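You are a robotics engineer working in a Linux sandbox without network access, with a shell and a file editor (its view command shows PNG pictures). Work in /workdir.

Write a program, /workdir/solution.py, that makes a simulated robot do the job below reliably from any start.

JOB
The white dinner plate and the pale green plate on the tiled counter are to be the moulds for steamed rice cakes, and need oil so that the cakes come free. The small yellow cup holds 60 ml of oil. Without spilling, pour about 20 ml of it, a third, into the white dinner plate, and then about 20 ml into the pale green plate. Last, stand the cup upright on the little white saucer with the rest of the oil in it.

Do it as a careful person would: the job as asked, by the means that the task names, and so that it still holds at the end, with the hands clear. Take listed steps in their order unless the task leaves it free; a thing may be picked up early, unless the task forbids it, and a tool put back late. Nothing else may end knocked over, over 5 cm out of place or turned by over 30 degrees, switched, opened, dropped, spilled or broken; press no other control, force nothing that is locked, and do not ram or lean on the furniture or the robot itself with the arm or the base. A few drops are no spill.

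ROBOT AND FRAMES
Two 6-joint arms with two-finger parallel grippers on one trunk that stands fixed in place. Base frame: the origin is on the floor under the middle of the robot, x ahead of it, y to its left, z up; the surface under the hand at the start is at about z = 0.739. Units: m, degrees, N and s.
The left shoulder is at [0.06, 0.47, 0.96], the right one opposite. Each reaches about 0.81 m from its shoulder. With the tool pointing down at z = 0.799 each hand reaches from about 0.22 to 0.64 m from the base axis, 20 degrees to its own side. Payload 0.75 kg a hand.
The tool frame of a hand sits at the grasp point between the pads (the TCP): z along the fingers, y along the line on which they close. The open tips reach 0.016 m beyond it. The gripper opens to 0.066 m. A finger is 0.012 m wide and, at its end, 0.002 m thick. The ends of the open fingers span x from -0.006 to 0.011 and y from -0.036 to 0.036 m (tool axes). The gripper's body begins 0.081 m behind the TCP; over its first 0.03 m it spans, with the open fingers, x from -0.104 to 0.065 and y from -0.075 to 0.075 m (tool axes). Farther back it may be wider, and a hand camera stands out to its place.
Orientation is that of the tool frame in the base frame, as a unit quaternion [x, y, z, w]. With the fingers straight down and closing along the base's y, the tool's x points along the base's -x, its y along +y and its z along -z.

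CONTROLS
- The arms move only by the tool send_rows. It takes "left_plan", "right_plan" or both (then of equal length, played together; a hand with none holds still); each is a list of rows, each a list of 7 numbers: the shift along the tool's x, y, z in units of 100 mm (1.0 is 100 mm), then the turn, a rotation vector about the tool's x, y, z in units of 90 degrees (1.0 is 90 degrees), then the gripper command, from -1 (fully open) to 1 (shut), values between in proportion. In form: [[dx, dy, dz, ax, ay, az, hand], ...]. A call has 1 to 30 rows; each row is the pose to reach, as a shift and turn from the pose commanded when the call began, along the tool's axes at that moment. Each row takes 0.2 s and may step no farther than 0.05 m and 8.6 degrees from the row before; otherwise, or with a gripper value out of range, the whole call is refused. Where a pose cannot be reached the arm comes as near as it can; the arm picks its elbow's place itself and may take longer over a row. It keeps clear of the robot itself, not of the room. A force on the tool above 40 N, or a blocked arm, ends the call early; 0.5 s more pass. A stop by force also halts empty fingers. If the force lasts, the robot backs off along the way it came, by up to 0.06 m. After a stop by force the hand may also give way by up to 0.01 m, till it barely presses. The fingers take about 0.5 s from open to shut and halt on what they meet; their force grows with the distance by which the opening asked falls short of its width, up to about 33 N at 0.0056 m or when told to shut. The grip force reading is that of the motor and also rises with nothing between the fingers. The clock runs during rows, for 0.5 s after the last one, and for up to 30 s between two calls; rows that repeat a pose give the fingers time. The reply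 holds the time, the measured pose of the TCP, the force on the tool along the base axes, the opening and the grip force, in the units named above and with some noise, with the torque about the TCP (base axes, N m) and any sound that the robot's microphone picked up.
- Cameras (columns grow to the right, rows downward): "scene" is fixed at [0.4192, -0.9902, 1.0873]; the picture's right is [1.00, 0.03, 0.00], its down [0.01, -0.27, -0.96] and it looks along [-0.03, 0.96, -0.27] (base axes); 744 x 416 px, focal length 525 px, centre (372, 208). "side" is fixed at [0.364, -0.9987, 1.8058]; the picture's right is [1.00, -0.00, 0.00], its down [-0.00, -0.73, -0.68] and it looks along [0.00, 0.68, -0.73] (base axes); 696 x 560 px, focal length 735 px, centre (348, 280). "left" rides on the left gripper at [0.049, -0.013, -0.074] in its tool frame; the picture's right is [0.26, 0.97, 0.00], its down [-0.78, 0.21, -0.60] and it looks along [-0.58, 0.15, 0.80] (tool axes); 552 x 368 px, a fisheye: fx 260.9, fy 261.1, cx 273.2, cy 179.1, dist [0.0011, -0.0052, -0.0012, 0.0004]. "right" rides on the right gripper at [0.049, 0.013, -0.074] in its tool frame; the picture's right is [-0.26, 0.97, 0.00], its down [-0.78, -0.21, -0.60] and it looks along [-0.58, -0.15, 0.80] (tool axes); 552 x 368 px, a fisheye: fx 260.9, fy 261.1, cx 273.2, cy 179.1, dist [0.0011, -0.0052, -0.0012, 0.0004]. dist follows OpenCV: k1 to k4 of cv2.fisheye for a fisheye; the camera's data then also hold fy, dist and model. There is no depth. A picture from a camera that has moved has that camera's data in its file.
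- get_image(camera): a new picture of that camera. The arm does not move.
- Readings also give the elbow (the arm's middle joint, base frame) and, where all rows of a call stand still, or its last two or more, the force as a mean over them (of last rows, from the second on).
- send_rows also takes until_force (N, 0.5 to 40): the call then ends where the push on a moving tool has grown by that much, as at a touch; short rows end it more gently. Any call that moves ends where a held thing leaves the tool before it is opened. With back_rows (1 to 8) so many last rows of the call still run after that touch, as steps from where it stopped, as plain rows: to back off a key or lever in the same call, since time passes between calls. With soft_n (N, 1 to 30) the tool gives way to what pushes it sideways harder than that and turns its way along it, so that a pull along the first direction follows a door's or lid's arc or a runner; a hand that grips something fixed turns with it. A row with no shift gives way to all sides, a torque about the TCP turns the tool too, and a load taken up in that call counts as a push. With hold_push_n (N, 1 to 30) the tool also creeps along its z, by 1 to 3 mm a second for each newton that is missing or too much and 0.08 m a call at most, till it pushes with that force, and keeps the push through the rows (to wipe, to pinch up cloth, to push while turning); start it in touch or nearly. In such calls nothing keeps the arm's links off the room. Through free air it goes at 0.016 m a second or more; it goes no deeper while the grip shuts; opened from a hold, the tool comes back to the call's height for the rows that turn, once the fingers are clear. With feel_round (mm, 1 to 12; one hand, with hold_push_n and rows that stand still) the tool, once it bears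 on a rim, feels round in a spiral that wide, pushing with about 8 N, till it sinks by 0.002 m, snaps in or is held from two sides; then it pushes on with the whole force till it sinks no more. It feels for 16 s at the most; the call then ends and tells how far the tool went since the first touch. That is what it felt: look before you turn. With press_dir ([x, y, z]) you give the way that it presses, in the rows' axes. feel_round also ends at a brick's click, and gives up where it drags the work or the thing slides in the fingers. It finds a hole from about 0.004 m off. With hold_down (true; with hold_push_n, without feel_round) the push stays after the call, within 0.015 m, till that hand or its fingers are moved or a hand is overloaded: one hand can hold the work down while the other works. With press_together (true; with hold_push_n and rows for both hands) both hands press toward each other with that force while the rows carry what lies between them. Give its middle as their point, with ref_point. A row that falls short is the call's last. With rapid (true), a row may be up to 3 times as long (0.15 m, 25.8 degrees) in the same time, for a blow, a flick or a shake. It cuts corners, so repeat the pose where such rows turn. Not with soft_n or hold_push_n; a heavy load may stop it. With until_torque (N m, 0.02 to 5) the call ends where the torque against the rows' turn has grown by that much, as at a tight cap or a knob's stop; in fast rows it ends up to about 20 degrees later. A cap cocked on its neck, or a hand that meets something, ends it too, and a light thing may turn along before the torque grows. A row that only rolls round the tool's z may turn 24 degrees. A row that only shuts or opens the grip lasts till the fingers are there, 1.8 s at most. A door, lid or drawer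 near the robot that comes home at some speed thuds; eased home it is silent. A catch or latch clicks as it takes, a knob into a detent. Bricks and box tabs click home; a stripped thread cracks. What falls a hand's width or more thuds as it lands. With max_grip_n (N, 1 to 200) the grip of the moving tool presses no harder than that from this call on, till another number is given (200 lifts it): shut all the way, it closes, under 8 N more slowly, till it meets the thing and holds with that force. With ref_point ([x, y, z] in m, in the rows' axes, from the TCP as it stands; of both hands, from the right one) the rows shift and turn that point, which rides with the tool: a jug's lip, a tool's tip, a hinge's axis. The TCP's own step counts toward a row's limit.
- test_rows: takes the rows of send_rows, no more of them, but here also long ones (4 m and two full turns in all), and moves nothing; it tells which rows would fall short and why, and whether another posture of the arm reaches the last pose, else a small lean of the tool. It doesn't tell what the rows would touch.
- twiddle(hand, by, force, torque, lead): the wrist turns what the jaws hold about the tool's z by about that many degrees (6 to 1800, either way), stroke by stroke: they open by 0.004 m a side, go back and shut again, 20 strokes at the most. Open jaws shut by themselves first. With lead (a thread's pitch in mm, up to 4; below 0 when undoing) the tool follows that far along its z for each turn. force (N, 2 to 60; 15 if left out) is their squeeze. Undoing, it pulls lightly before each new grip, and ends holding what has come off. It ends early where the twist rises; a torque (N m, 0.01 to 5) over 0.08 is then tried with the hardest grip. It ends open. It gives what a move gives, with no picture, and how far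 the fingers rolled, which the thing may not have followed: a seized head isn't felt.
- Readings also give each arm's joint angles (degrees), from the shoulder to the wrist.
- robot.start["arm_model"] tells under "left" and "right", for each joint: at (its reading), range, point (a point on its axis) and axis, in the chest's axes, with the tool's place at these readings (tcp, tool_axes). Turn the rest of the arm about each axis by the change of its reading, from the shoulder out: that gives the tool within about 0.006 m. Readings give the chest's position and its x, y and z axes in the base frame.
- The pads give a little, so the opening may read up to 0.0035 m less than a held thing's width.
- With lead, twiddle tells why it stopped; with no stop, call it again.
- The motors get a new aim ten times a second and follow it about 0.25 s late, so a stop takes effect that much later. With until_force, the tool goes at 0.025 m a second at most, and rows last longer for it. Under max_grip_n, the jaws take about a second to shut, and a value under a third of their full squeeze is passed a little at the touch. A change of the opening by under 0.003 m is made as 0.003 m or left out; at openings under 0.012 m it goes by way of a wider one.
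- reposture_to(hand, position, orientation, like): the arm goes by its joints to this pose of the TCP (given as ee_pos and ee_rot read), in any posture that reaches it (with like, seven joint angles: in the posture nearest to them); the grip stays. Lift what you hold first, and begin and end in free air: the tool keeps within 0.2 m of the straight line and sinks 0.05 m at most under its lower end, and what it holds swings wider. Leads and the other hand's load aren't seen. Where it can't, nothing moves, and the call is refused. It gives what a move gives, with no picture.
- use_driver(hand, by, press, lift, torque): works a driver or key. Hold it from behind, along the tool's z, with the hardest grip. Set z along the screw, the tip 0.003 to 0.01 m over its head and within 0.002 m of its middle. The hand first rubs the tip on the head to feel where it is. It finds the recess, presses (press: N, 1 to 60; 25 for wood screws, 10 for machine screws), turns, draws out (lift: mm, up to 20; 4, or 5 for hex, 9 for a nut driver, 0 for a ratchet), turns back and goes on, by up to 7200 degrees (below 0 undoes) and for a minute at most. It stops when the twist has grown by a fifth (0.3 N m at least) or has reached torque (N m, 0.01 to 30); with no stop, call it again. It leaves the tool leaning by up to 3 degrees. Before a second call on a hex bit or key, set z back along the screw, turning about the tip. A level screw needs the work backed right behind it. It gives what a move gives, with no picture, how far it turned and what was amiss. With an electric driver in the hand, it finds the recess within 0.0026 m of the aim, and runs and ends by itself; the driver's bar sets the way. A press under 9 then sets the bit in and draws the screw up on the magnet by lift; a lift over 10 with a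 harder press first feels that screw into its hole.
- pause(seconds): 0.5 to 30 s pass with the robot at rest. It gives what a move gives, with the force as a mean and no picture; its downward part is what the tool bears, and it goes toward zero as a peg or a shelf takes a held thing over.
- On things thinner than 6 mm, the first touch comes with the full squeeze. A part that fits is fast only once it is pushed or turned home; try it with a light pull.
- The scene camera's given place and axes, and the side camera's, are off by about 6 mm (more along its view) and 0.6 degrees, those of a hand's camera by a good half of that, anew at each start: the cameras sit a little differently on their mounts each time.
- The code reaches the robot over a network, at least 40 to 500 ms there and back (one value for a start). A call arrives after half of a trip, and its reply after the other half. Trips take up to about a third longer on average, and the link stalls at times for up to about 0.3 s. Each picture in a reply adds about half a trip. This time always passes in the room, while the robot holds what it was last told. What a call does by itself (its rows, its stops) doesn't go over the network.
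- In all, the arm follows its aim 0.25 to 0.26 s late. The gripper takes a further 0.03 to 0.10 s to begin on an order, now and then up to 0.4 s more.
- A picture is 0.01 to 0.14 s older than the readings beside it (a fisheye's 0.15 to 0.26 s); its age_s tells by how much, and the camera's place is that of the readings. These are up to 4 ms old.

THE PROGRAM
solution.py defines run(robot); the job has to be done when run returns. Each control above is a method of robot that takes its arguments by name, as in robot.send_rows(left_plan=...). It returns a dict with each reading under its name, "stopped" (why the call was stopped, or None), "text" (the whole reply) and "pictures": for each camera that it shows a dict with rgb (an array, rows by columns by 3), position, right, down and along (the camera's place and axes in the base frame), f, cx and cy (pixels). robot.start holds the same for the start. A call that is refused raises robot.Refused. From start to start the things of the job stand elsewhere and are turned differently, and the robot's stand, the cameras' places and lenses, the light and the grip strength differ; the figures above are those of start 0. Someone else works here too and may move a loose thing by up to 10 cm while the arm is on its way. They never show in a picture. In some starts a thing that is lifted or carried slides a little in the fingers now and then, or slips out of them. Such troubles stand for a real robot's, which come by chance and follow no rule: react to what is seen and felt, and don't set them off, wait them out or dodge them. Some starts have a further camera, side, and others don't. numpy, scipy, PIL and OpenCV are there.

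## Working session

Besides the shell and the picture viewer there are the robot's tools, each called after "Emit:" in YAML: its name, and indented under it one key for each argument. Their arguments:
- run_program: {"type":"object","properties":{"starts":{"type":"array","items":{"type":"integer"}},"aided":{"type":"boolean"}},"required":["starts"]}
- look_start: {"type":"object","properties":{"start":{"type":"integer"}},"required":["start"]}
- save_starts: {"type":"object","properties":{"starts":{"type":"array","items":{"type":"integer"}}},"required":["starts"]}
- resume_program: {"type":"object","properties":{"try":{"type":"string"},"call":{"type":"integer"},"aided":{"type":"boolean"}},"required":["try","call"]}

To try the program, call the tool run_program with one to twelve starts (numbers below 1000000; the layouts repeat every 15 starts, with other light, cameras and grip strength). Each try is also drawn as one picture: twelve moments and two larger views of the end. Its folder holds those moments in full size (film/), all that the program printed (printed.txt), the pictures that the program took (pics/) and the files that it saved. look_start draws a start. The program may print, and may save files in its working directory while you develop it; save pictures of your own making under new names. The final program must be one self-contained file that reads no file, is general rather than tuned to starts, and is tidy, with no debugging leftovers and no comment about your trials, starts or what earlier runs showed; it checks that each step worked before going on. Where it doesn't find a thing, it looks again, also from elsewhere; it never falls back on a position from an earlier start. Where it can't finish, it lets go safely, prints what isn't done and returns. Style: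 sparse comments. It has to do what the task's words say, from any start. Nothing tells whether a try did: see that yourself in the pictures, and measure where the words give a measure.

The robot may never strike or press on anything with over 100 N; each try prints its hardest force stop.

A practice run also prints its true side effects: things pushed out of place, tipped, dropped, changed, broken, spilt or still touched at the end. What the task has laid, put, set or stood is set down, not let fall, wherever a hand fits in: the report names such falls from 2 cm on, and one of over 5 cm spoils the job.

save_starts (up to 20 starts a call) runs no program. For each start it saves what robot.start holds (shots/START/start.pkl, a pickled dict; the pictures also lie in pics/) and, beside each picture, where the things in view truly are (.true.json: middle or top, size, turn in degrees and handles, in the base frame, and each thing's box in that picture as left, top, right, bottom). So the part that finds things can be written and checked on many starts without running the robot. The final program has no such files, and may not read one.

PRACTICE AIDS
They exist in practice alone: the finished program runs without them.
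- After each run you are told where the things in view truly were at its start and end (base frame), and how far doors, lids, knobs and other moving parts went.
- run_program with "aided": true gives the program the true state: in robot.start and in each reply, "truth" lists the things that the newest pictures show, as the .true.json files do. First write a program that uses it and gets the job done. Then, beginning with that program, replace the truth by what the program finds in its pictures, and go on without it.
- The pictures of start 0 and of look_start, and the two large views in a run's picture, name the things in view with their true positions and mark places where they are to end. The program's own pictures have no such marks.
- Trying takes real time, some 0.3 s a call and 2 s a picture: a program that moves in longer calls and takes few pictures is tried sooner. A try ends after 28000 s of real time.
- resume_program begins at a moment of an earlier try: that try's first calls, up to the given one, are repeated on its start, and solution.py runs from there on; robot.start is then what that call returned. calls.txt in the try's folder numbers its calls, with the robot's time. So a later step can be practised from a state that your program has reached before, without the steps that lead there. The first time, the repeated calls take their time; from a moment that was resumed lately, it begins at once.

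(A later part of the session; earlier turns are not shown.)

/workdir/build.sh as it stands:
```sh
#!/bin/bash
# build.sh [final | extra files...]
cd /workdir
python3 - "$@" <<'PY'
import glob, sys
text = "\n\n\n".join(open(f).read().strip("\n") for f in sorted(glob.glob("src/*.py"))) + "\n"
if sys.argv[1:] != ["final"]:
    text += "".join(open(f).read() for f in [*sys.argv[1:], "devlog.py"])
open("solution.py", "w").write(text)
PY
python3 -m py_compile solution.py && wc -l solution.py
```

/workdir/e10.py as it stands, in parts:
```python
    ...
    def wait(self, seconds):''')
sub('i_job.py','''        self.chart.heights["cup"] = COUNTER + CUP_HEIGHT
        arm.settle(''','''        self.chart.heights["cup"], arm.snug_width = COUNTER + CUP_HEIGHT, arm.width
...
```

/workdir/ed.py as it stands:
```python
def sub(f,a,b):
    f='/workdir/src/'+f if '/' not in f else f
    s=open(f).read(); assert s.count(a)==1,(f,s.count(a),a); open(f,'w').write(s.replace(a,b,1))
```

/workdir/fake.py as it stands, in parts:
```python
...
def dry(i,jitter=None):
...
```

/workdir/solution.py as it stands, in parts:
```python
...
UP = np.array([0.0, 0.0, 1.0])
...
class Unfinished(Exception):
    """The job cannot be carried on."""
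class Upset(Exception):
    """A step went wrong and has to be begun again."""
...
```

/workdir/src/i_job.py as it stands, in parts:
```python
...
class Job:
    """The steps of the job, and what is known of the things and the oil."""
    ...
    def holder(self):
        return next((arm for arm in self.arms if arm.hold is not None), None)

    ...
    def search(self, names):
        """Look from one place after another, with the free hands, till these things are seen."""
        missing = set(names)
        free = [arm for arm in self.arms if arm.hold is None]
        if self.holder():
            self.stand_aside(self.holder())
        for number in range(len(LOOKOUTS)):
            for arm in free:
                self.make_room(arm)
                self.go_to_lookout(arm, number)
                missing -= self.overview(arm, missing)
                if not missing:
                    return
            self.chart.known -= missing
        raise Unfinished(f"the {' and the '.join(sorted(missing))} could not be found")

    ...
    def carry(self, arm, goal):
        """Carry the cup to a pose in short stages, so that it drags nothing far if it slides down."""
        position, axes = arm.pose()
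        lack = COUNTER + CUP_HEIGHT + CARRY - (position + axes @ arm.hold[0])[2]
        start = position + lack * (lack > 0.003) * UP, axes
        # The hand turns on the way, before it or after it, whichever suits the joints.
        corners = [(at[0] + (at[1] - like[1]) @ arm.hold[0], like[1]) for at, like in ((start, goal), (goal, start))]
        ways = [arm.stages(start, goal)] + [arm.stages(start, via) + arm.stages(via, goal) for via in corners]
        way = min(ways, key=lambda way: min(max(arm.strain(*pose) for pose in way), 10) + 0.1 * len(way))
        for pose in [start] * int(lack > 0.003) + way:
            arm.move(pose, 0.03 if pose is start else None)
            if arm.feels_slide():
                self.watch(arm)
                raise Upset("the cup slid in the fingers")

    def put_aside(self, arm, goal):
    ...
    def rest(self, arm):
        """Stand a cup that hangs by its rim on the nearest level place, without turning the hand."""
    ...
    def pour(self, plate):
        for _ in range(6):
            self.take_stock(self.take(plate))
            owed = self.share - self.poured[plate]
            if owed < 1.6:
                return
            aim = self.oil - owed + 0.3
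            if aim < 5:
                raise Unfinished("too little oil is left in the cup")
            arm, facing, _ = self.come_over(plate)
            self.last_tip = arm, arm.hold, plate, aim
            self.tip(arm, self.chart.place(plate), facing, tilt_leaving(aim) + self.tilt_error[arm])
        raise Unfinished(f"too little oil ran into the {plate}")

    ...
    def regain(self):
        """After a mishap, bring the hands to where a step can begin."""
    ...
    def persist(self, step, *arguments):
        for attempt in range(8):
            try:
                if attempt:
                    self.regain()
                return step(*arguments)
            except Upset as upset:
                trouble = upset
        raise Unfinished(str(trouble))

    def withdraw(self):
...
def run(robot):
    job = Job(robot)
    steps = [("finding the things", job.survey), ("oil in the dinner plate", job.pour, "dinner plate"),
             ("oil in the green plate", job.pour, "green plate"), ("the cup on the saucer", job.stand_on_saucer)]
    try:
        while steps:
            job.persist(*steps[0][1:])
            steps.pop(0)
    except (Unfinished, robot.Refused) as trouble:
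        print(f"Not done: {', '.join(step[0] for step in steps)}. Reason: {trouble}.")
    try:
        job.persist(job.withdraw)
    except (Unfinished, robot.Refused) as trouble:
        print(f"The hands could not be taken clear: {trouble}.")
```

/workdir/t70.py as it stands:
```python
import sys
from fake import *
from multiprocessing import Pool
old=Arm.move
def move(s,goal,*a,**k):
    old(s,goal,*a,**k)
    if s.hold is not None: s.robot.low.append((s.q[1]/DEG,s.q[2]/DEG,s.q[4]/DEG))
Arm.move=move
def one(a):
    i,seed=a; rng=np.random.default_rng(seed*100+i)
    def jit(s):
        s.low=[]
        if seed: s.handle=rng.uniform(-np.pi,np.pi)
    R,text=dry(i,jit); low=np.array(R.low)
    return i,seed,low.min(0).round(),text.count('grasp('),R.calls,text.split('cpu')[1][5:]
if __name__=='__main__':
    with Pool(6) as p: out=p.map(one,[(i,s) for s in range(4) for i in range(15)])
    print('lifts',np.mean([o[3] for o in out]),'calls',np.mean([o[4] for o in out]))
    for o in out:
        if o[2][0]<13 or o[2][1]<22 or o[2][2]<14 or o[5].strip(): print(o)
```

```bash
cd /workdir && python3 gauge_run.py 028 | cut -c1-200; python3 t75.py 028; n=$(grep -n "REST" runs/028_start105/trace.txt | cut -d: -f1) && sed -n "$((n-12)),$((n+40))p" runs/028_start105/trace.txt | cut -c1-150
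```

```text
start100 r59 r58 r59 r59 r61 r40 r40 r40 r40 r40 r40 l40 l40 l40 l40 l40 l20 l20 l22
start101 r59 r59 r59 r59 r59 r40 r40 r40 l40 l40 l40 l40 l41 l21 l21 l22 r22 - - -
start102 r59 r58 r59 r59 r58 r39 r39 r40 l40 l40 l40 l40 l39 l20 l21 l22
start103 r59 r58 r59 r59 r59 r39 r39 r39 l39 l39 l39 l39 l39 l21 l21 l21
start104 l59 l57 l59 r56 r59 r58 r58 r58 r58 r38 r39 r39 - l38 l39 l39 l39 l39 l20 l20 l21 l21 - -
start105 r59 r59 r59 r59 r59 - r59 r59 r59 r59 r58 r40 r40 r40 l40 l40 l41 l41 l40 l21 l21 l23
start106 - r59 r59 r59 r59 r60 r38 r38 r38 l38 l38 l38 l38 l38 l19 l19 l20 - -
start107 l59 l59 l58 r59 r60 r59 r59 r59 r39 r39 r39 l40 l39 l39 l39 l39 l20 l20 l22
start108 r59 r59 r59 r59 r59 r39 r39 r40 l39 l39 l39 l39 l40 l20 l20 l21
start109 l59 l58 l57 r53 r59 r58 r59 r59 r59 r39 r39 r40 l40 l40 l40 l40 l40 l22 l22 l22 l20 l20 l20
start110 r59 r59 r59 r59 r59 r39 r39 r40 l39 l39 l40 l39 l40 l21 l21 l21 l21 l21 l22
start99 r59 r58 r60 r59 r58 r45 r42 r42 r42 r42 r42 r40 r40 r37 l41 l41 l40 l41 l41 l21 l21 l22 l22 - -
31 lean,n,depth err grip,lifted,off,lift err [2.3 1.  1.3 1.2 1.7 1.1] [5.4 0.  1.6 1.7 1.5 2.4] [-12.    1.   -1.2  -1.7  -1.3  -5. ] [16.   1.   5.5  5.6  4.8  4.5]
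11 lean,n,depth err grip,lifted,off,lift err [26.5  1.1  0.2 -0.   1.   2.5] [5.7 0.3 1.3 1.3 1.1 1.2] [20.   1.  -1.6 -1.6 -0.3  0.7] [40.   2.   2.8  2.6  2.8  4.8]
 18   34.5 pic 7 right watch None
 18   34.5     in hand ('[4.7 0.3 -19.2]', '[0.8 0.4]') guess [4.7 0.3 -19.2] [0.8 0.4]
 18   34.5     level 59.5
 19   34.5 pic 8 right watch None
 19   34.5     in hand ('[4.7 0.2 -19.2]', '[0.9 0.4]') guess [4.7 0.3 -19.2] [0.8 0.4]
 19   34.5     level 59.5
 19   34.5 STOCK oil 59.5 {'dinner plate': 0.0, 'green plate': 0.0}
 20   39.3   move right n=7 to [369.0 -191.0 803.0] err [-0.4 0.6 0.6] [0.1 -0.1 -0.1] q [42.0 52.0 93.0 -0.0 51.0 50.0] lead [-0.2 1.6 0.4 -0.2 -0.2 
 21   41.6   move right n=7 to [383.0 -225.0 803.0] err [-0.4 0.8 0.0] [-0.0 -0.0 0.2] q [38.0 53.0 95.0 -1.0 50.0 24.0] lead [-0.3 1.6 0.5 -0.1 -0.3 
 22   43.9   move right n=7 to [397.0 -259.0 803.0] err [-0.5 3.7 0.7] [0.5 -0.2 -0.1] q [33.0 54.0 97.0 -0.0 49.0 -1.0] lead [-0.6 1.4 0.5 -0.5 0.1 -
 23   43.9 pic 9 right watch None
 23   43.9     in hand ('[2.6 0.1 7.6]', '[1.3 -0.1]') guess [4.7 0.2 -19.2] [0.9 0.4]
 23   43.9 REST
 24   47.4   move right n=4 to [397.0 -255.0 810.0] err [-0.6 -2.1 -1.7] [-0.3 0.2 0.0] q [33.0 55.0 97.0 -1.0 50.0 -1.0] lead [-0.5 1.6 0.2 -0.3 0.3 
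 25   50.0   move right n=8 to [391.0 -225.0 810.0] err [-0.8 1.2 -1.3] [-0.1 0.6 -0.4] q [37.0 53.0 94.0 -0.0 52.0 3.0] lead [0.1 -0.1 -0.1 -0.0 -0.2
 26   51.3   move right n=2 to [391.0 -225.0 809.0] err [-1.0 0.9 -1.6] [0.0 0.5 0.5] q [37.0 53.0 94.0 0.0 52.0 2.0] lead [0.1 0.2 0.7 -0.8 -0.4 0.5]
 27   53.0   move right n=4 to [391.0 -225.0 805.0] err [-0.7 1.0 1.4] [0.2 0.2 0.1] q [37.0 53.0 94.0 0.0 51.0 2.0] lead [0.0 0.0 0.5 -0.8 -0.3 0.6] 
 28   55.0   move right n=6 to [391.0 -225.0 801.0] err [-0.6 0.3 3.3] [0.0 -0.0 0.3] q [37.0 52.0 94.0 -0.0 51.0 2.0] lead [-0.0 -0.8 0.5 -0.5 -0.5 0
 29   57.3   move right n=7 to [391.0 -225.0 797.0] err [0.5 1.1 7.2] [0.3 -0.4 0.1] q [37.0 52.0 94.0 -0.0 50.0 2.0] lead [-0.1 -1.3 0.5 -0.5 -0.6 0.
 32   60.1 pic 10 right rest None
 32   60.1     in hand ('[2.6 0.1 7.6]', '[-0.4 0.2]') guess [2.6 0.1 7.6] [1.3 -0.1]
 33   62.2   move right n=2 to [392.0 -224.0 804.0] err [0.1 -0.1 0.3] [0.0 -0.1 0.1] q [37.0 53.0 94.0 -0.0 50.0 2.0] lead [0.0 0.3 -0.0 -0.1 0.0 0.2
 33   62.2     put cup [390.0 -226.0 796.0]
 36   67.6   move right n=7 to [392.0 -225.0 889.0] err [-1.4 0.3 -5.1] [-0.2 0.3 0.1] q [37.0 61.0 90.0 0.0 63.0 2.0] lead [-0.1 1.5 -0.6 -0.5 0.4 0.
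 36   67.6 EXC come_over Upset('the cup slid down in the fingers')
 37   69.1 PLAN grasp dinner plate right lean 0 facing -143 handle 162
 38   70.5   move right n=2 to [381.0 -232.0 876.0] err [0.1 -0.9 -1.1] [-0.2 0.2 -0.1] q [37.0 62.0 94.0 -1.0 61.0 3.0] lead [0.2 1.4 0.4 -0.4 -0.2 0
 39   70.5 pic 11 right pick_up None
 39   70.5     cup seen [390.0 -225.0 796.0] [390.0 -225.0 796.0]  sd 2.8 dq [-0.4 -0.1 -0.4 1.0 -2.0 -3.5]
 39   70.5     up [-0.3 0.4] True dq [-0.4 -0.1 -0.4 1.0 -2.0 -3.5]
 39   70.5     cup True handle 165
 40   72.9   move right n=4 to [393.0 -223.0 828.0] err [-0.3 -0.3 2.1] [-0.0 -0.2 0.2] q [37.0 55.0 93.0 -1.0 55.0 0.0] lead [0.1 -0.7 -0.6 -0.2 -0.2
 41   72.9 pic 12 right pick_up None
 41   72.9     cup seen [389.0 -225.0 796.0] [389.0 -225.0 795.0]  sd 1.6 dq [-0.4 -0.2 -0.5 1.0 -2.0 -3.6]
 41   72.9     up [-0.6 0.4] True dq [-0.4 -0.2 -0.5 1.0 -2.0 -3.6]
 41   72.9     cup True handle 165
 41   72.9 CLOSE ON [389.0 -225.0 795.0]
 42   75.9   move right n=7 to [392.0 -222.0 783.0] err [-1.2 0.4 0.4] [-0.0 0.2 0.4] q [37.0 50.0 94.0 -1.0 48.0 -0.0] lead [-0.0 -0.6 0.4 -0.3 -0.4 
 44   77.8 pic 13 right close_on None
 44   77.8     in hand ('[3.5 -0.9 -11.9]', '[0.4 0.9]') guess [3.0 -1.3 -12.2] [0.1 0.2]
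 49   89.0   move right n=6 to [391.0 -223.0 804.0] err [0.5 1.3 2.9] [0.2 -0.1 0.1] q [37.0 53.0 94.0 -1.0 51.0 0.0] lead [-0.1 1.6 -0.3 -0.4 0.0 0.4
 50   89.0 pic 14 right watch None
 50   89.0     in hand ('[3.7 0.3 -19.0]', '[0.6 0.4]') guess [3.0 -0.0 -19.2] [0.1 0.1]
 51   89.0 pic 15 right watch None
 51   89.0     in hand ('[3.7 0.3 -18.9]', '[0.6 0.5]') guess [3.7 0.3 -19.0] [0.6 0.4]
 51   89.0     level 58.9
 52   89.0 pic 16 right watch None
 52   89.0     in hand ('[3.7 0.3 -18.9]', '[0.6 0.5]') guess [3.7 0.3 -18.9] [0.6 0.5]
 52   89.0     level 59.0
 52   89.0 STOCK oil 58.9 {'dinner plate': 0.0, 'green plate': 0.0}
 53   93.6   move right n=6 to [403.0 -257.0 806.0] err [1.3 -0.2 0.9] [-0.0 -0.2 -0.1] q [32.0 54.0 96.0 -1.0 50.0 -20.0] lead [-0.3 1.7 0.6 -0.3 -0.
 54   95.7   move right n=6 to [414.0 -293.0 805.0] err [0.9 -0.8 0.1] [0.2 0.0 -0.2] q [27.0 55.0 98.0 -1.0 49.0 -40.0] lead [-0.1 1.7 0.6 -0.5 -0.3 
 55   97.8   move right n=6 to [425.0 -328.0 804.0] err [-1.5 1.3 0.5] [0.1 -0.1 0.1] q [22.0 55.0 99.0 -1.0 49.0 -60.0] lead [-0.5 1.4 0.2 -0.5 -0.1 
```

```bash
cd /workdir && for s in 028_start99 028_start101 027_start92 027_start88; do echo == $s; grep "PLAN\|SEARCH\|TIP\|put \|REJ" runs/$s/trace.txt | cut -c1-100 | tail -n +5; done
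```

```text
== 028_start99
  4    9.2 PLAN grasp dinner plate right lean -12 facing 91 handle 36
 32   69.8 TIP right facing 0 tilt 44.9 oil 59.3 err 1.5
 38   93.6 PLAN spot dinner plate [390.0 0.0 794.0] 10 front 304.0
 50  117.4     put cup [391.0 1.0 798.0]
 53  122.7 PLAN grasp dinner plate right lean 0 facing 10 handle -45
 75  157.8 TIP right facing -10 tilt 44.9 oil 42.1 err 1.5
 83  180.0 PLAN spot green plate [375.0 0.0 794.0] 10 front 304.0
 97  209.7     put cup [376.0 1.0 797.0]
100  215.2 PLAN grasp green plate left lean 0 facing -100 handle -45
126  268.6 TIP left facing 30 tilt 61.3 oil 40.2 err 1.5
134  293.3 PLAN spot saucer [390.0 30.0 794.0] 30 front 304.0
151  331.0     put cup [392.0 30.0 797.0]
154  336.2 PLAN grasp saucer left lean 20 facing -145 handle 85
179  384.6     put cup [588.0 133.0 807.0]
== 028_start101
  4    9.3 PLAN grasp dinner plate right lean 8 facing -146 handle -96
 28   56.3 TIP right facing -80 tilt 45.1 oil 59.1 err 1.5
 36   80.6 PLAN spot green plate [375.0 15.0 794.0] -100 front 292.0
 51  115.5     put cup [377.0 16.0 797.0]
 54  121.2 PLAN grasp green plate left lean 0 facing 5 handle -50
 76  163.1 TIP left facing 10 tilt 61.2 oil 40.2 err 1.5
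 84  188.4 PLAN spot saucer [390.0 30.0 794.0] 20 front 296.0
 97  218.0     put cup [390.0 30.0 798.0]
100  224.8 PLAN grasp saucer right lean 20 facing -165 handle -35
133  291.4     put cup [610.0 -154.0 807.0]
== 027_start92
  4    9.3 PLAN grasp dinner plate right lean -12 facing 104 handle 159
  6   17.7 PLAN grasp dinner plate left lean 0 facing -143 handle 162
 20   44.9 PLAN spot dinner plate [375.0 30.0 794.0] -150 front 300.0
 30   64.8     put cup [377.0 29.0 795.0]
 33   70.2 PLAN grasp dinner plate right lean -6 facing 100 handle 155
 56  117.9 TIP right facing 0 tilt 44.8 oil 59.4 err 1.5
 64  141.0 PLAN spot green plate [375.0 30.0 794.0] 20 front 304.0
 76  166.4     put cup [376.0 30.0 797.0]
 79  172.1 PLAN grasp green plate left lean 0 facing 130 handle 75
102  212.7 TIP left facing 90 tilt 60.9 oil 40.7 err 1.5
110  237.0 PLAN spot saucer [390.0 45.0 794.0] 90 front 304.0
125  269.1     put cup [391.0 45.0 797.0]
128  274.5 PLAN grasp saucer left lean 40 facing 165 handle 35
154  322.3     put cup [617.0 51.0 808.0]
== 027_start88
  4    9.1 PLAN grasp dinner plate right lean 8 facing -157 handle -27
 25   47.6 TIP right facing -60 tilt 45.1 oil 59.1 err 1.5
 33   71.4 PLAN spot green plate [375.0 15.0 794.0] -80 front 296.0
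 46   99.5     put cup [376.0 15.0 796.0]
 49  105.0 PLAN grasp green plate left lean 0 facing -5 handle 50
 70  142.6 TIP left facing 10 tilt 62.3 oil 39.0 err 1.5
 78  167.2 PLAN spot saucer [390.0 15.0 794.0] -10 front 300.0
 90  193.3     put cup [391.0 13.0 797.0]
 93  198.9 PLAN grasp saucer left lean 28 facing 175 handle 45
112  235.9 SEARCH ['saucer']
141  295.8     put cup [582.0 72.0 809.0]
```

```bash
cd /workdir && python3 - <<'E'
import glob,re,numpy as np
for d in sorted(glob.glob('runs/*/trace.txt')):
    last={}; out=[]; held=False
    for l in open(d):
        m=re.search(r'^ *(\d+) +(\S+) +(dinner plate|green plate|saucer|cup) seen \[[^\]]*\] \[([^\]]*)\]',l)
        if 'CLOSE ON' in l: last.pop('cup',None); 
        if m:
            p=np.array(m.group(4).split(),float)[:2]; n=m.group(3)
            if n in last and np.linalg.norm(p-last[n])>35 and float(m.group(2))>1: out.append(f'{n}@{m.group(2)}:{np.linalg.norm(p-last[n]):.0f}')
            last[n]=p
    if out: print(d[5:-10],out)
E
cat runs/028_start99/calls.txt | head -8 | cut -c1-150
```

```text
007_start1 ['dinner plate@75.9:57', 'green plate@154.7:40', 'green plate@167.6:41', 'green plate@238.7:63', 'green plate@244.4:147', 'green plate@258.4:87', 'green plate@266.2:94', 'green plate@279.1:99', 'green plate@319.5:61', 'green plate@332.4:63', 'green plate@340.4:63', 'green plate@353.3:66']
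008_start1 ['cup@8.5:37', 'saucer@175.4:87']
008_start6 ['cup@283.2:58']
008_start8 ['cup@8.4:46']
013_start18 ['saucer@8.2:41', 'cup@8.2:40']
013_start19 ['cup@9.0:40']
013_start20 ['cup@8.6:37']
013_start22 ['saucer@8.2:36']
013_start23 ['cup@8.4:35']
014_start18 ['saucer@8.4:56', 'cup@8.4:36']
014_start19 ['cup@8.8:40']
014_start22 ['saucer@8.2:36', 'cup@8.2:38']
015_start18 ['saucer@8.9:40', 'cup@8.9:39']
015_start19 ['cup@8.8:39']
015_start23 ['cup@8.4:35']
016_start22 ['cup@8.0:36', 'cup@8.0:41']
017_start36 ['cup@8.5:40']
017_start40 ['cup@9.2:38']
017_start41 ['cup@8.7:36']
017_start47 ['cup@8.5:40']
017_start53 ['cup@8.9:40']
018_start36 ['cup@8.3:42']
018_start47 ['cup@8.4:39', 'cup@16.9:38']
020_start63 ['saucer@9.2:45', 'cup@9.2:43']
021_start18 ['saucer@8.3:42', 'cup@8.3:37']
021_start19 ['cup@9.4:38']
021_start23 ['cup@8.6:36']
021_start25 ['cup@233.2:52']
021_start62 ['cup@8.4:35']
021_start63 ['saucer@8.8:40', 'cup@8.8:45']
022_start10 ['cup@8.6:36', 'cup@8.6:38']
022_start13 ['cup@8.3:40']
022_start2 ['cup@8.1:41']
022_start3 ['saucer@8.4:50', 'cup@8.4:47', 'saucer@126.9:38']
022_start6 ['dinner plate@134.4:126']
022_start9 ['saucer@8.8:46']
023_start11 ['cup@9.0:36']
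023_start12 ['saucer@9.4:44']
024_start0 ['saucer@288.9:51', 'saucer@325.2:44']
024_start11 ['cup@8.9:38']
025_start77 ['cup@9.0:38']
025_start78 ['cup@9.1:51']
025_start79 ['cup@9.3:38']
025_start86 ['cup@8.8:35']
026_start18 ['saucer@9.4:52', 'cup@9.4:38']
026_start25 ['cup@9.9:36']
026_start26 ['cup@9.0:36']
026_start63 ['saucer@9.0:41', 'cup@9.0:41']
026_start83 ['cup@9.9:42']
026_start86 ['cup@559.0:71']
027_start93 ['saucer@8.8:47', 'cup@8.8:42']
027_start94 ['cup@9.4:40']
027_start95 ['cup@9.4:37']
027_start97 ['cup@8.3:43']
028_start101 ['dinner plate@9.3:44', 'saucer@9.3:45', 'dinner plate@56.3:41']
028_start103 ['cup@8.6:38']
028_start105 ['dinner plate@9.2:35', 'cup@9.2:37']
028_start107 ['cup@8.4:40']
028_start108 ['saucer@9.0:48']
1 5.6 s send_rows
2 9.2 s send_rows
3 9.6 s get_image
4 11.0 s get_image
5 18.4 s send_rows
6 18.8 s get_image
7 20.8 s send_rows
8 21.1 s get_image
```

```bash
cd /workdir && grep -n "pic \|seen\|PLAN\|TIP\|tips" runs/028_start101/trace.txt | cut -c1-170 | head -44; grep -n "dinner plate seen\|pic " runs/022_start6/trace.txt | grep -B1 "dinner plate seen" | cut -c1-170 | tail -12
```

```text
1:  0    0.0 pic 0 right overview None
2:  0    0.0     tips True [4.1 0.8 -2.6]
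4:  0    0.0     dinner plate seen [434.0 -260.0 756.0] [436.0 -260.0 759.0]  sd 4.0 dq [0.0 0.2 -0.2 -0.1 -0.0 0.0]
6:  0    0.0     saucer seen [620.0 -143.0 772.0] [613.0 -149.0 766.0]  sd 13.0 dq [0.0 0.1 -0.0 -0.1 0.9 -0.0]
8:  0    0.0     cup seen [447.0 -1.0 786.0] [447.0 3.0 789.0]  sd 16.1 dq [-0.0 0.1 -0.1 0.4 0.7 -0.0]
10:  0    0.0 pic 0 left overview None
11:  0    0.0     tips False [0.0 0.0 0.0]
12:  0    0.0     dinner plate seen [409.0 -268.0 754.0] [425.0 -264.0 759.0]  sd 9.6 dq [0.3 0.1 -0.2 0.8 -0.2 -0.5]
14:  0    0.0     green plate seen [396.0 228.0 757.0] [397.0 231.0 760.0]  sd 6.3 dq [0.2 0.3 -0.3 1.1 0.1 -0.4]
18:  3    9.3 pic 1 right overview None
19:  3    9.3     dinner plate seen [421.0 -265.0 754.0] [419.0 -261.0 757.0]  sd 4.1 dq [-0.1 0.4 -0.3 1.3 1.6 0.7]
20:  3    9.3     green plate seen [378.0 235.0 753.0] [386.0 237.0 758.0]  sd 15.8 dq [-0.5 0.4 -0.3 1.7 1.3 0.9]
21:  3    9.3     saucer seen [613.0 -147.0 763.0] [612.0 -147.0 762.0]  sd 13.5 dq [-0.5 0.4 -0.3 1.7 1.4 0.9]
22:  3    9.3     cup seen [447.0 13.0 788.0] [447.0 13.0 788.0]  sd 20.3 dq [-0.5 0.4 -0.4 1.7 1.3 0.9]
24:  4    9.3 pic 2 left overview None
25:  4    9.3     tips False [0.1 0.0 -0.4]
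26:  4    9.3     dinner plate seen [429.0 -307.0 743.0] [426.0 -304.0 740.0]  sd 17.6 dq [0.3 0.4 -0.3 0.9 0.2 -0.5]
27:  4    9.3     green plate seen [389.0 226.0 762.0] [391.0 225.0 762.0]  sd 5.0 dq [0.3 0.3 -0.3 0.9 -0.1 -0.5]
28:  4    9.3     saucer seen [631.0 -190.0 745.0] [631.0 -188.0 744.0]  sd 24.0 dq [0.4 0.3 -0.4 0.9 0.1 -0.5]
29:  4    9.3     cup seen [451.0 -20.0 787.0] [451.0 -19.0 787.0]  sd 20.1 dq [0.4 0.3 -0.4 0.9 0.0 -0.4]
31:  4    9.3 PLAN grasp dinner plate right lean 8 facing -146 handle -96
33:  6   15.8 pic 3 right pick_up None
34:  6   15.8     cup seen [451.0 -6.0 803.0] [452.0 -3.0 797.0]  sd 2.8 dq [-1.2 -0.3 -0.6 1.6 1.1 0.7]
38:  8   18.6 pic 4 right pick_up None
39:  8   18.6     cup seen [451.0 -4.0 797.0] [451.0 -4.0 795.0]  sd 1.6 dq [-1.2 -0.5 -0.7 1.6 1.2 0.7]
44: 11   23.8 pic 5 right close_on None
47: 17   35.7 pic 6 right watch None
49: 18   35.7 pic 7 right watch None
52: 19   35.7 pic 8 right watch None
64: 28   56.3 pic 9 right watch None
66: 28   56.3     dinner plate seen [423.0 -263.0 755.0] [423.0 -263.0 757.0]  sd 3.3 dq [-1.2 -0.4 -0.8 1.7 1.5 0.8]
67: 28   56.3 TIP right facing -80 tilt 45.1 oil 59.1 err 1.5
71: 34   80.6 pic 10 right watch None
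74: 35   80.6 pic 11 right watch None
79: 36   80.6 pic 12 left overview None
80: 36   80.6     tips False [2.1 0.2 0.0]
81: 36   80.6     dinner plate seen [424.0 -275.0 756.0] [424.0 -275.0 755.0]  sd 15.8 dq [0.5 0.3 -0.4 1.0 0.1 -0.3]
82: 36   80.6     green plate seen [391.0 230.0 762.0] [391.0 230.0 762.0]  sd 5.2 dq [0.5 0.3 -0.4 1.0 0.1 -0.4]
83: 36   80.6     saucer seen [616.0 -164.0 759.0] [616.0 -163.0 759.0]  sd 25.4 dq [0.5 0.3 -0.4 1.0 0.2 -0.3]
84: 36   80.6 PLAN spot green plate [375.0 15.0 794.0] -100 front 292.0
93: 45  102.2 pic 13 right watch None
103: 54  121.2 PLAN grasp green plate left lean 0 facing 5 handle -50
106: 57  129.2 pic 14 left pick_up None
107: 57  129.2     tips True [4.4 1.9 1.7]
23:  4    8.7     dinner plate seen [492.0 -208.0 750.0] [492.0 -211.0 756.0] raw err [4.0 -5.0 -10.0] err [4.0 -8.0 -3.0] map [3.0 -6.0] sd 13.9 dq [0.5 0.2 -0.0 -1.7 0.
--
52: 17   27.0 pic 8 right overview ([0.533, 0.1, 0.796], 161.0, 0)
53: 17   27.0     dinner plate seen [486.0 -207.0 757.0] [486.0 -207.0 758.0] raw err [-2.0 -4.0 -2.0] err [-2.0 -4.0 -2.0] map [-3.0 -4.0] sd 4.9 dq [0.1 0.4 -0.1 -0.1 1
--
142: 77  134.4 pic 25 left overview ([0.427, -0.389, 0.806], 23.0, 1)
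144: 77  134.4     dinner plate seen [521.0 -328.0 758.0] [521.0 -328.0 759.0] raw err [-1.0 -6.0 -1.0] err [-1.0 -6.0 -1.0] map [-2.0 -5.0] sd 23.2 dq [1.1 -0.4 -0.5 -2.
147: 80  140.1 pic 26 right watch ([0.548, -0.324, 0.798], 24.0, 0)
149: 80  140.1     dinner plate seen [518.0 -322.0 756.0] [519.0 -322.0 757.0] raw err [-4.0 0.0 -3.0] err [-3.0 -0.0 -2.0] map [-3.0 -0.0] sd 4.4 dq [-0.3 -0.2 -0.4 0.3 
--
226:127  243.1 pic 42 right overview ([0.425, 0.312, 0.805], 40.0, 0)
227:127  243.1     dinner plate seen [522.0 -323.0 756.0] [522.0 -323.0 756.0] raw err [-0.0 -1.0 -4.0] err [-0.0 -1.0 -3.0] map [-1.0 -1.0] sd 6.0 dq [-0.4 -0.2 -0.6 0.3
```

```bash
cd /workdir && cp -r src src_old7 && python3 - <<'E'
from ed import sub
sub('i_job.py','aim = self.oil - owed + 0.3','aim = self.oil - owed')
sub('i_job.py','start = position + lack * (lack > 0.003) * UP, axes','start = position + max(lack, 0) * UP, axes')
sub('i_job.py','''            self.regain()
            self.put_aside(self.holder(), None)
''','''            self.regain()
            try:
                self.put_aside(self.holder(), None)
            except Unfinished:
                self.rest(self.holder())
''')
sub('i_job.py','''    except (Unfinished, robot.Refused) as trouble:
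        print(f"Not done''','''    except Exception as trouble:
        print(f"Not done''')
sub('i_job.py','''    except (Unfinished, robot.Refused) as trouble:
        print(f"The hands''','''    except Exception as trouble:
        print(f"The hands''')
E
python3 t70.py; python3 fake.py | grep -c "set("; python3 fake.py | grep -i "not done\|could not"; ./build.sh final; awk 'length>120' solution.py | wc -l; grep -n "print\|open(\|pickle\|truth" solution.py; python3 -m pyflakes solution.py 2>/dev/null; grep -n "#" solution.py | cut -c1-150
```

```text
lifts 3.216666666666667 calls 100.48333333333333
15
1431 solution.py
0
1427:        print(f"Not done: {', '.join(step[0] for step in steps)}. Reason: {trouble}.")
1431:        print(f"The hands could not be taken clear: {trouble}.")
14:# Rim radius and rim height of the dishes.
19:# The cup's frame sits in the middle of its rim, z up. Profiles are (radius, z).
29:# Points of the hand, in the tool frame.
34:# Pinched just above its centre of mass and carried just over the dishes' rims, a cup that slides down
35:# stays upright and meets the counter before its rim leaves the fingers.
195:    # Neighbouring edge points err alike, so they count as only a few.
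426:    # The oil's edge is less yellow and less red than the wall, also where a film of oil clings to it.
511:# How far each joint trails its command when it moves backward and forward.
877:# Places of the right hand from which to look: position, bearing of the view, lean. The first is its rest.
1063:        # The hand comes down low beside the plate; the front and middle of the counter have room for it.
1216:        # The hand turns on the way, before it or after it, whichever suits the joints.
1260:        # A leaning cup would rock if let go, so the eased fingers slide down it and guide its rim over its foot.
1274:            # An arm that has not begun to sink may only be held by its own friction.
1352:        # The film on the cup's wall has to run back before the oil is gauged.
1371:        # The handle reaches over the saucer's rim, so the cup stands a little off the middle.
```

```bash
cd /workdir && python3 - <<'E'
from ed import sub
sub('i_job.py','''        if self.holder():
            self.regain()
            try:''','''        self.regain()
        if self.holder():
            try:''')
E
cat > t76.py <<'E'
from fake import *
for name,exc in (('take_stock',ValueError('boom')),('come_over',Unfinished('gone')),('close_on',Upset('miss'))):
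    old=getattr(Job,name)
    def bad(s,*a,exc=exc): raise exc
    setattr(Job,name,bad); R,text=dry(3); setattr(Job,name,old)
    print(name,'|',text[-150:],'|',[(a.parked,a.hold is None,a.grip) for a in R.job.arms])
old=Job.plan_spot
def bad(s,*a): raise Unfinished('no room')
Job.plan_spot=bad; R,text=dry(3); print(text[-150:],[(a.parked,a.hold is None,a.grip) for a in R.job.arms])
E
python3 t76.py; python3 t70.py; ./build.sh final; tail -32 solution.py
```

```text
take_stock | 000 c0.0) | rows 136 calls 22 bend 57 jump 10 cpu 0.3  Not done: oil in the dinner plate, oil in the green plate, the cup on the saucer. Reason: boom. | [(True, True, -1), (True, True, -1.0)]
come_over | 000 c0.0) | rows 136 calls 22 bend 57 jump 10 cpu 0.2  Not done: oil in the dinner plate, oil in the green plate, the cup on the saucer. Reason: gone. | [(True, True, -1), (True, True, -1.0)]
close_on | 130 c0.0) | rows 194 calls 35 bend 66 jump 10 cpu 0.9  Not done: oil in the dinner plate, oil in the green plate, the cup on the saucer. Reason: miss. | [(True, True, -1), (True, True, -1.0)]
l8 o130 c0.0) pour(r f-70 c0.0) | rows 235 calls 38 bend 45 jump 10 cpu 0.4  Not done: oil in the green plate, the cup on the saucer. Reason: no room. [(True, True, -1), (True, True, -1.0)]
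lifts 3.216666666666667 calls 101.48333333333333
1431 solution.py
                    self.regain()
                return step(*arguments)
            except Upset as upset:
                trouble = upset
        raise Unfinished(str(trouble))

    def withdraw(self):
        """Leave the cup standing and take both hands away."""
        self.regain()
        if self.holder():
            try:
                self.put_aside(self.holder(), None)
            except Unfinished:
                self.rest(self.holder())
        for arm in self.arms:
            self.park(arm)


def run(robot):
    job = Job(robot)
    steps = [("finding the things", job.survey), ("oil in the dinner plate", job.pour, "dinner plate"),
             ("oil in the green plate", job.pour, "green plate"), ("the cup on the saucer", job.stand_on_saucer)]
    try:
        while steps:
            job.persist(*steps[0][1:])
            steps.pop(0)
    except Exception as trouble:
        print(f"Not done: {', '.join(step[0] for step in steps)}. Reason: {trouble}.")
    try:
        job.persist(job.withdraw)
    except Exception as trouble:
        print(f"The hands could not be taken clear: {trouble}.")
```

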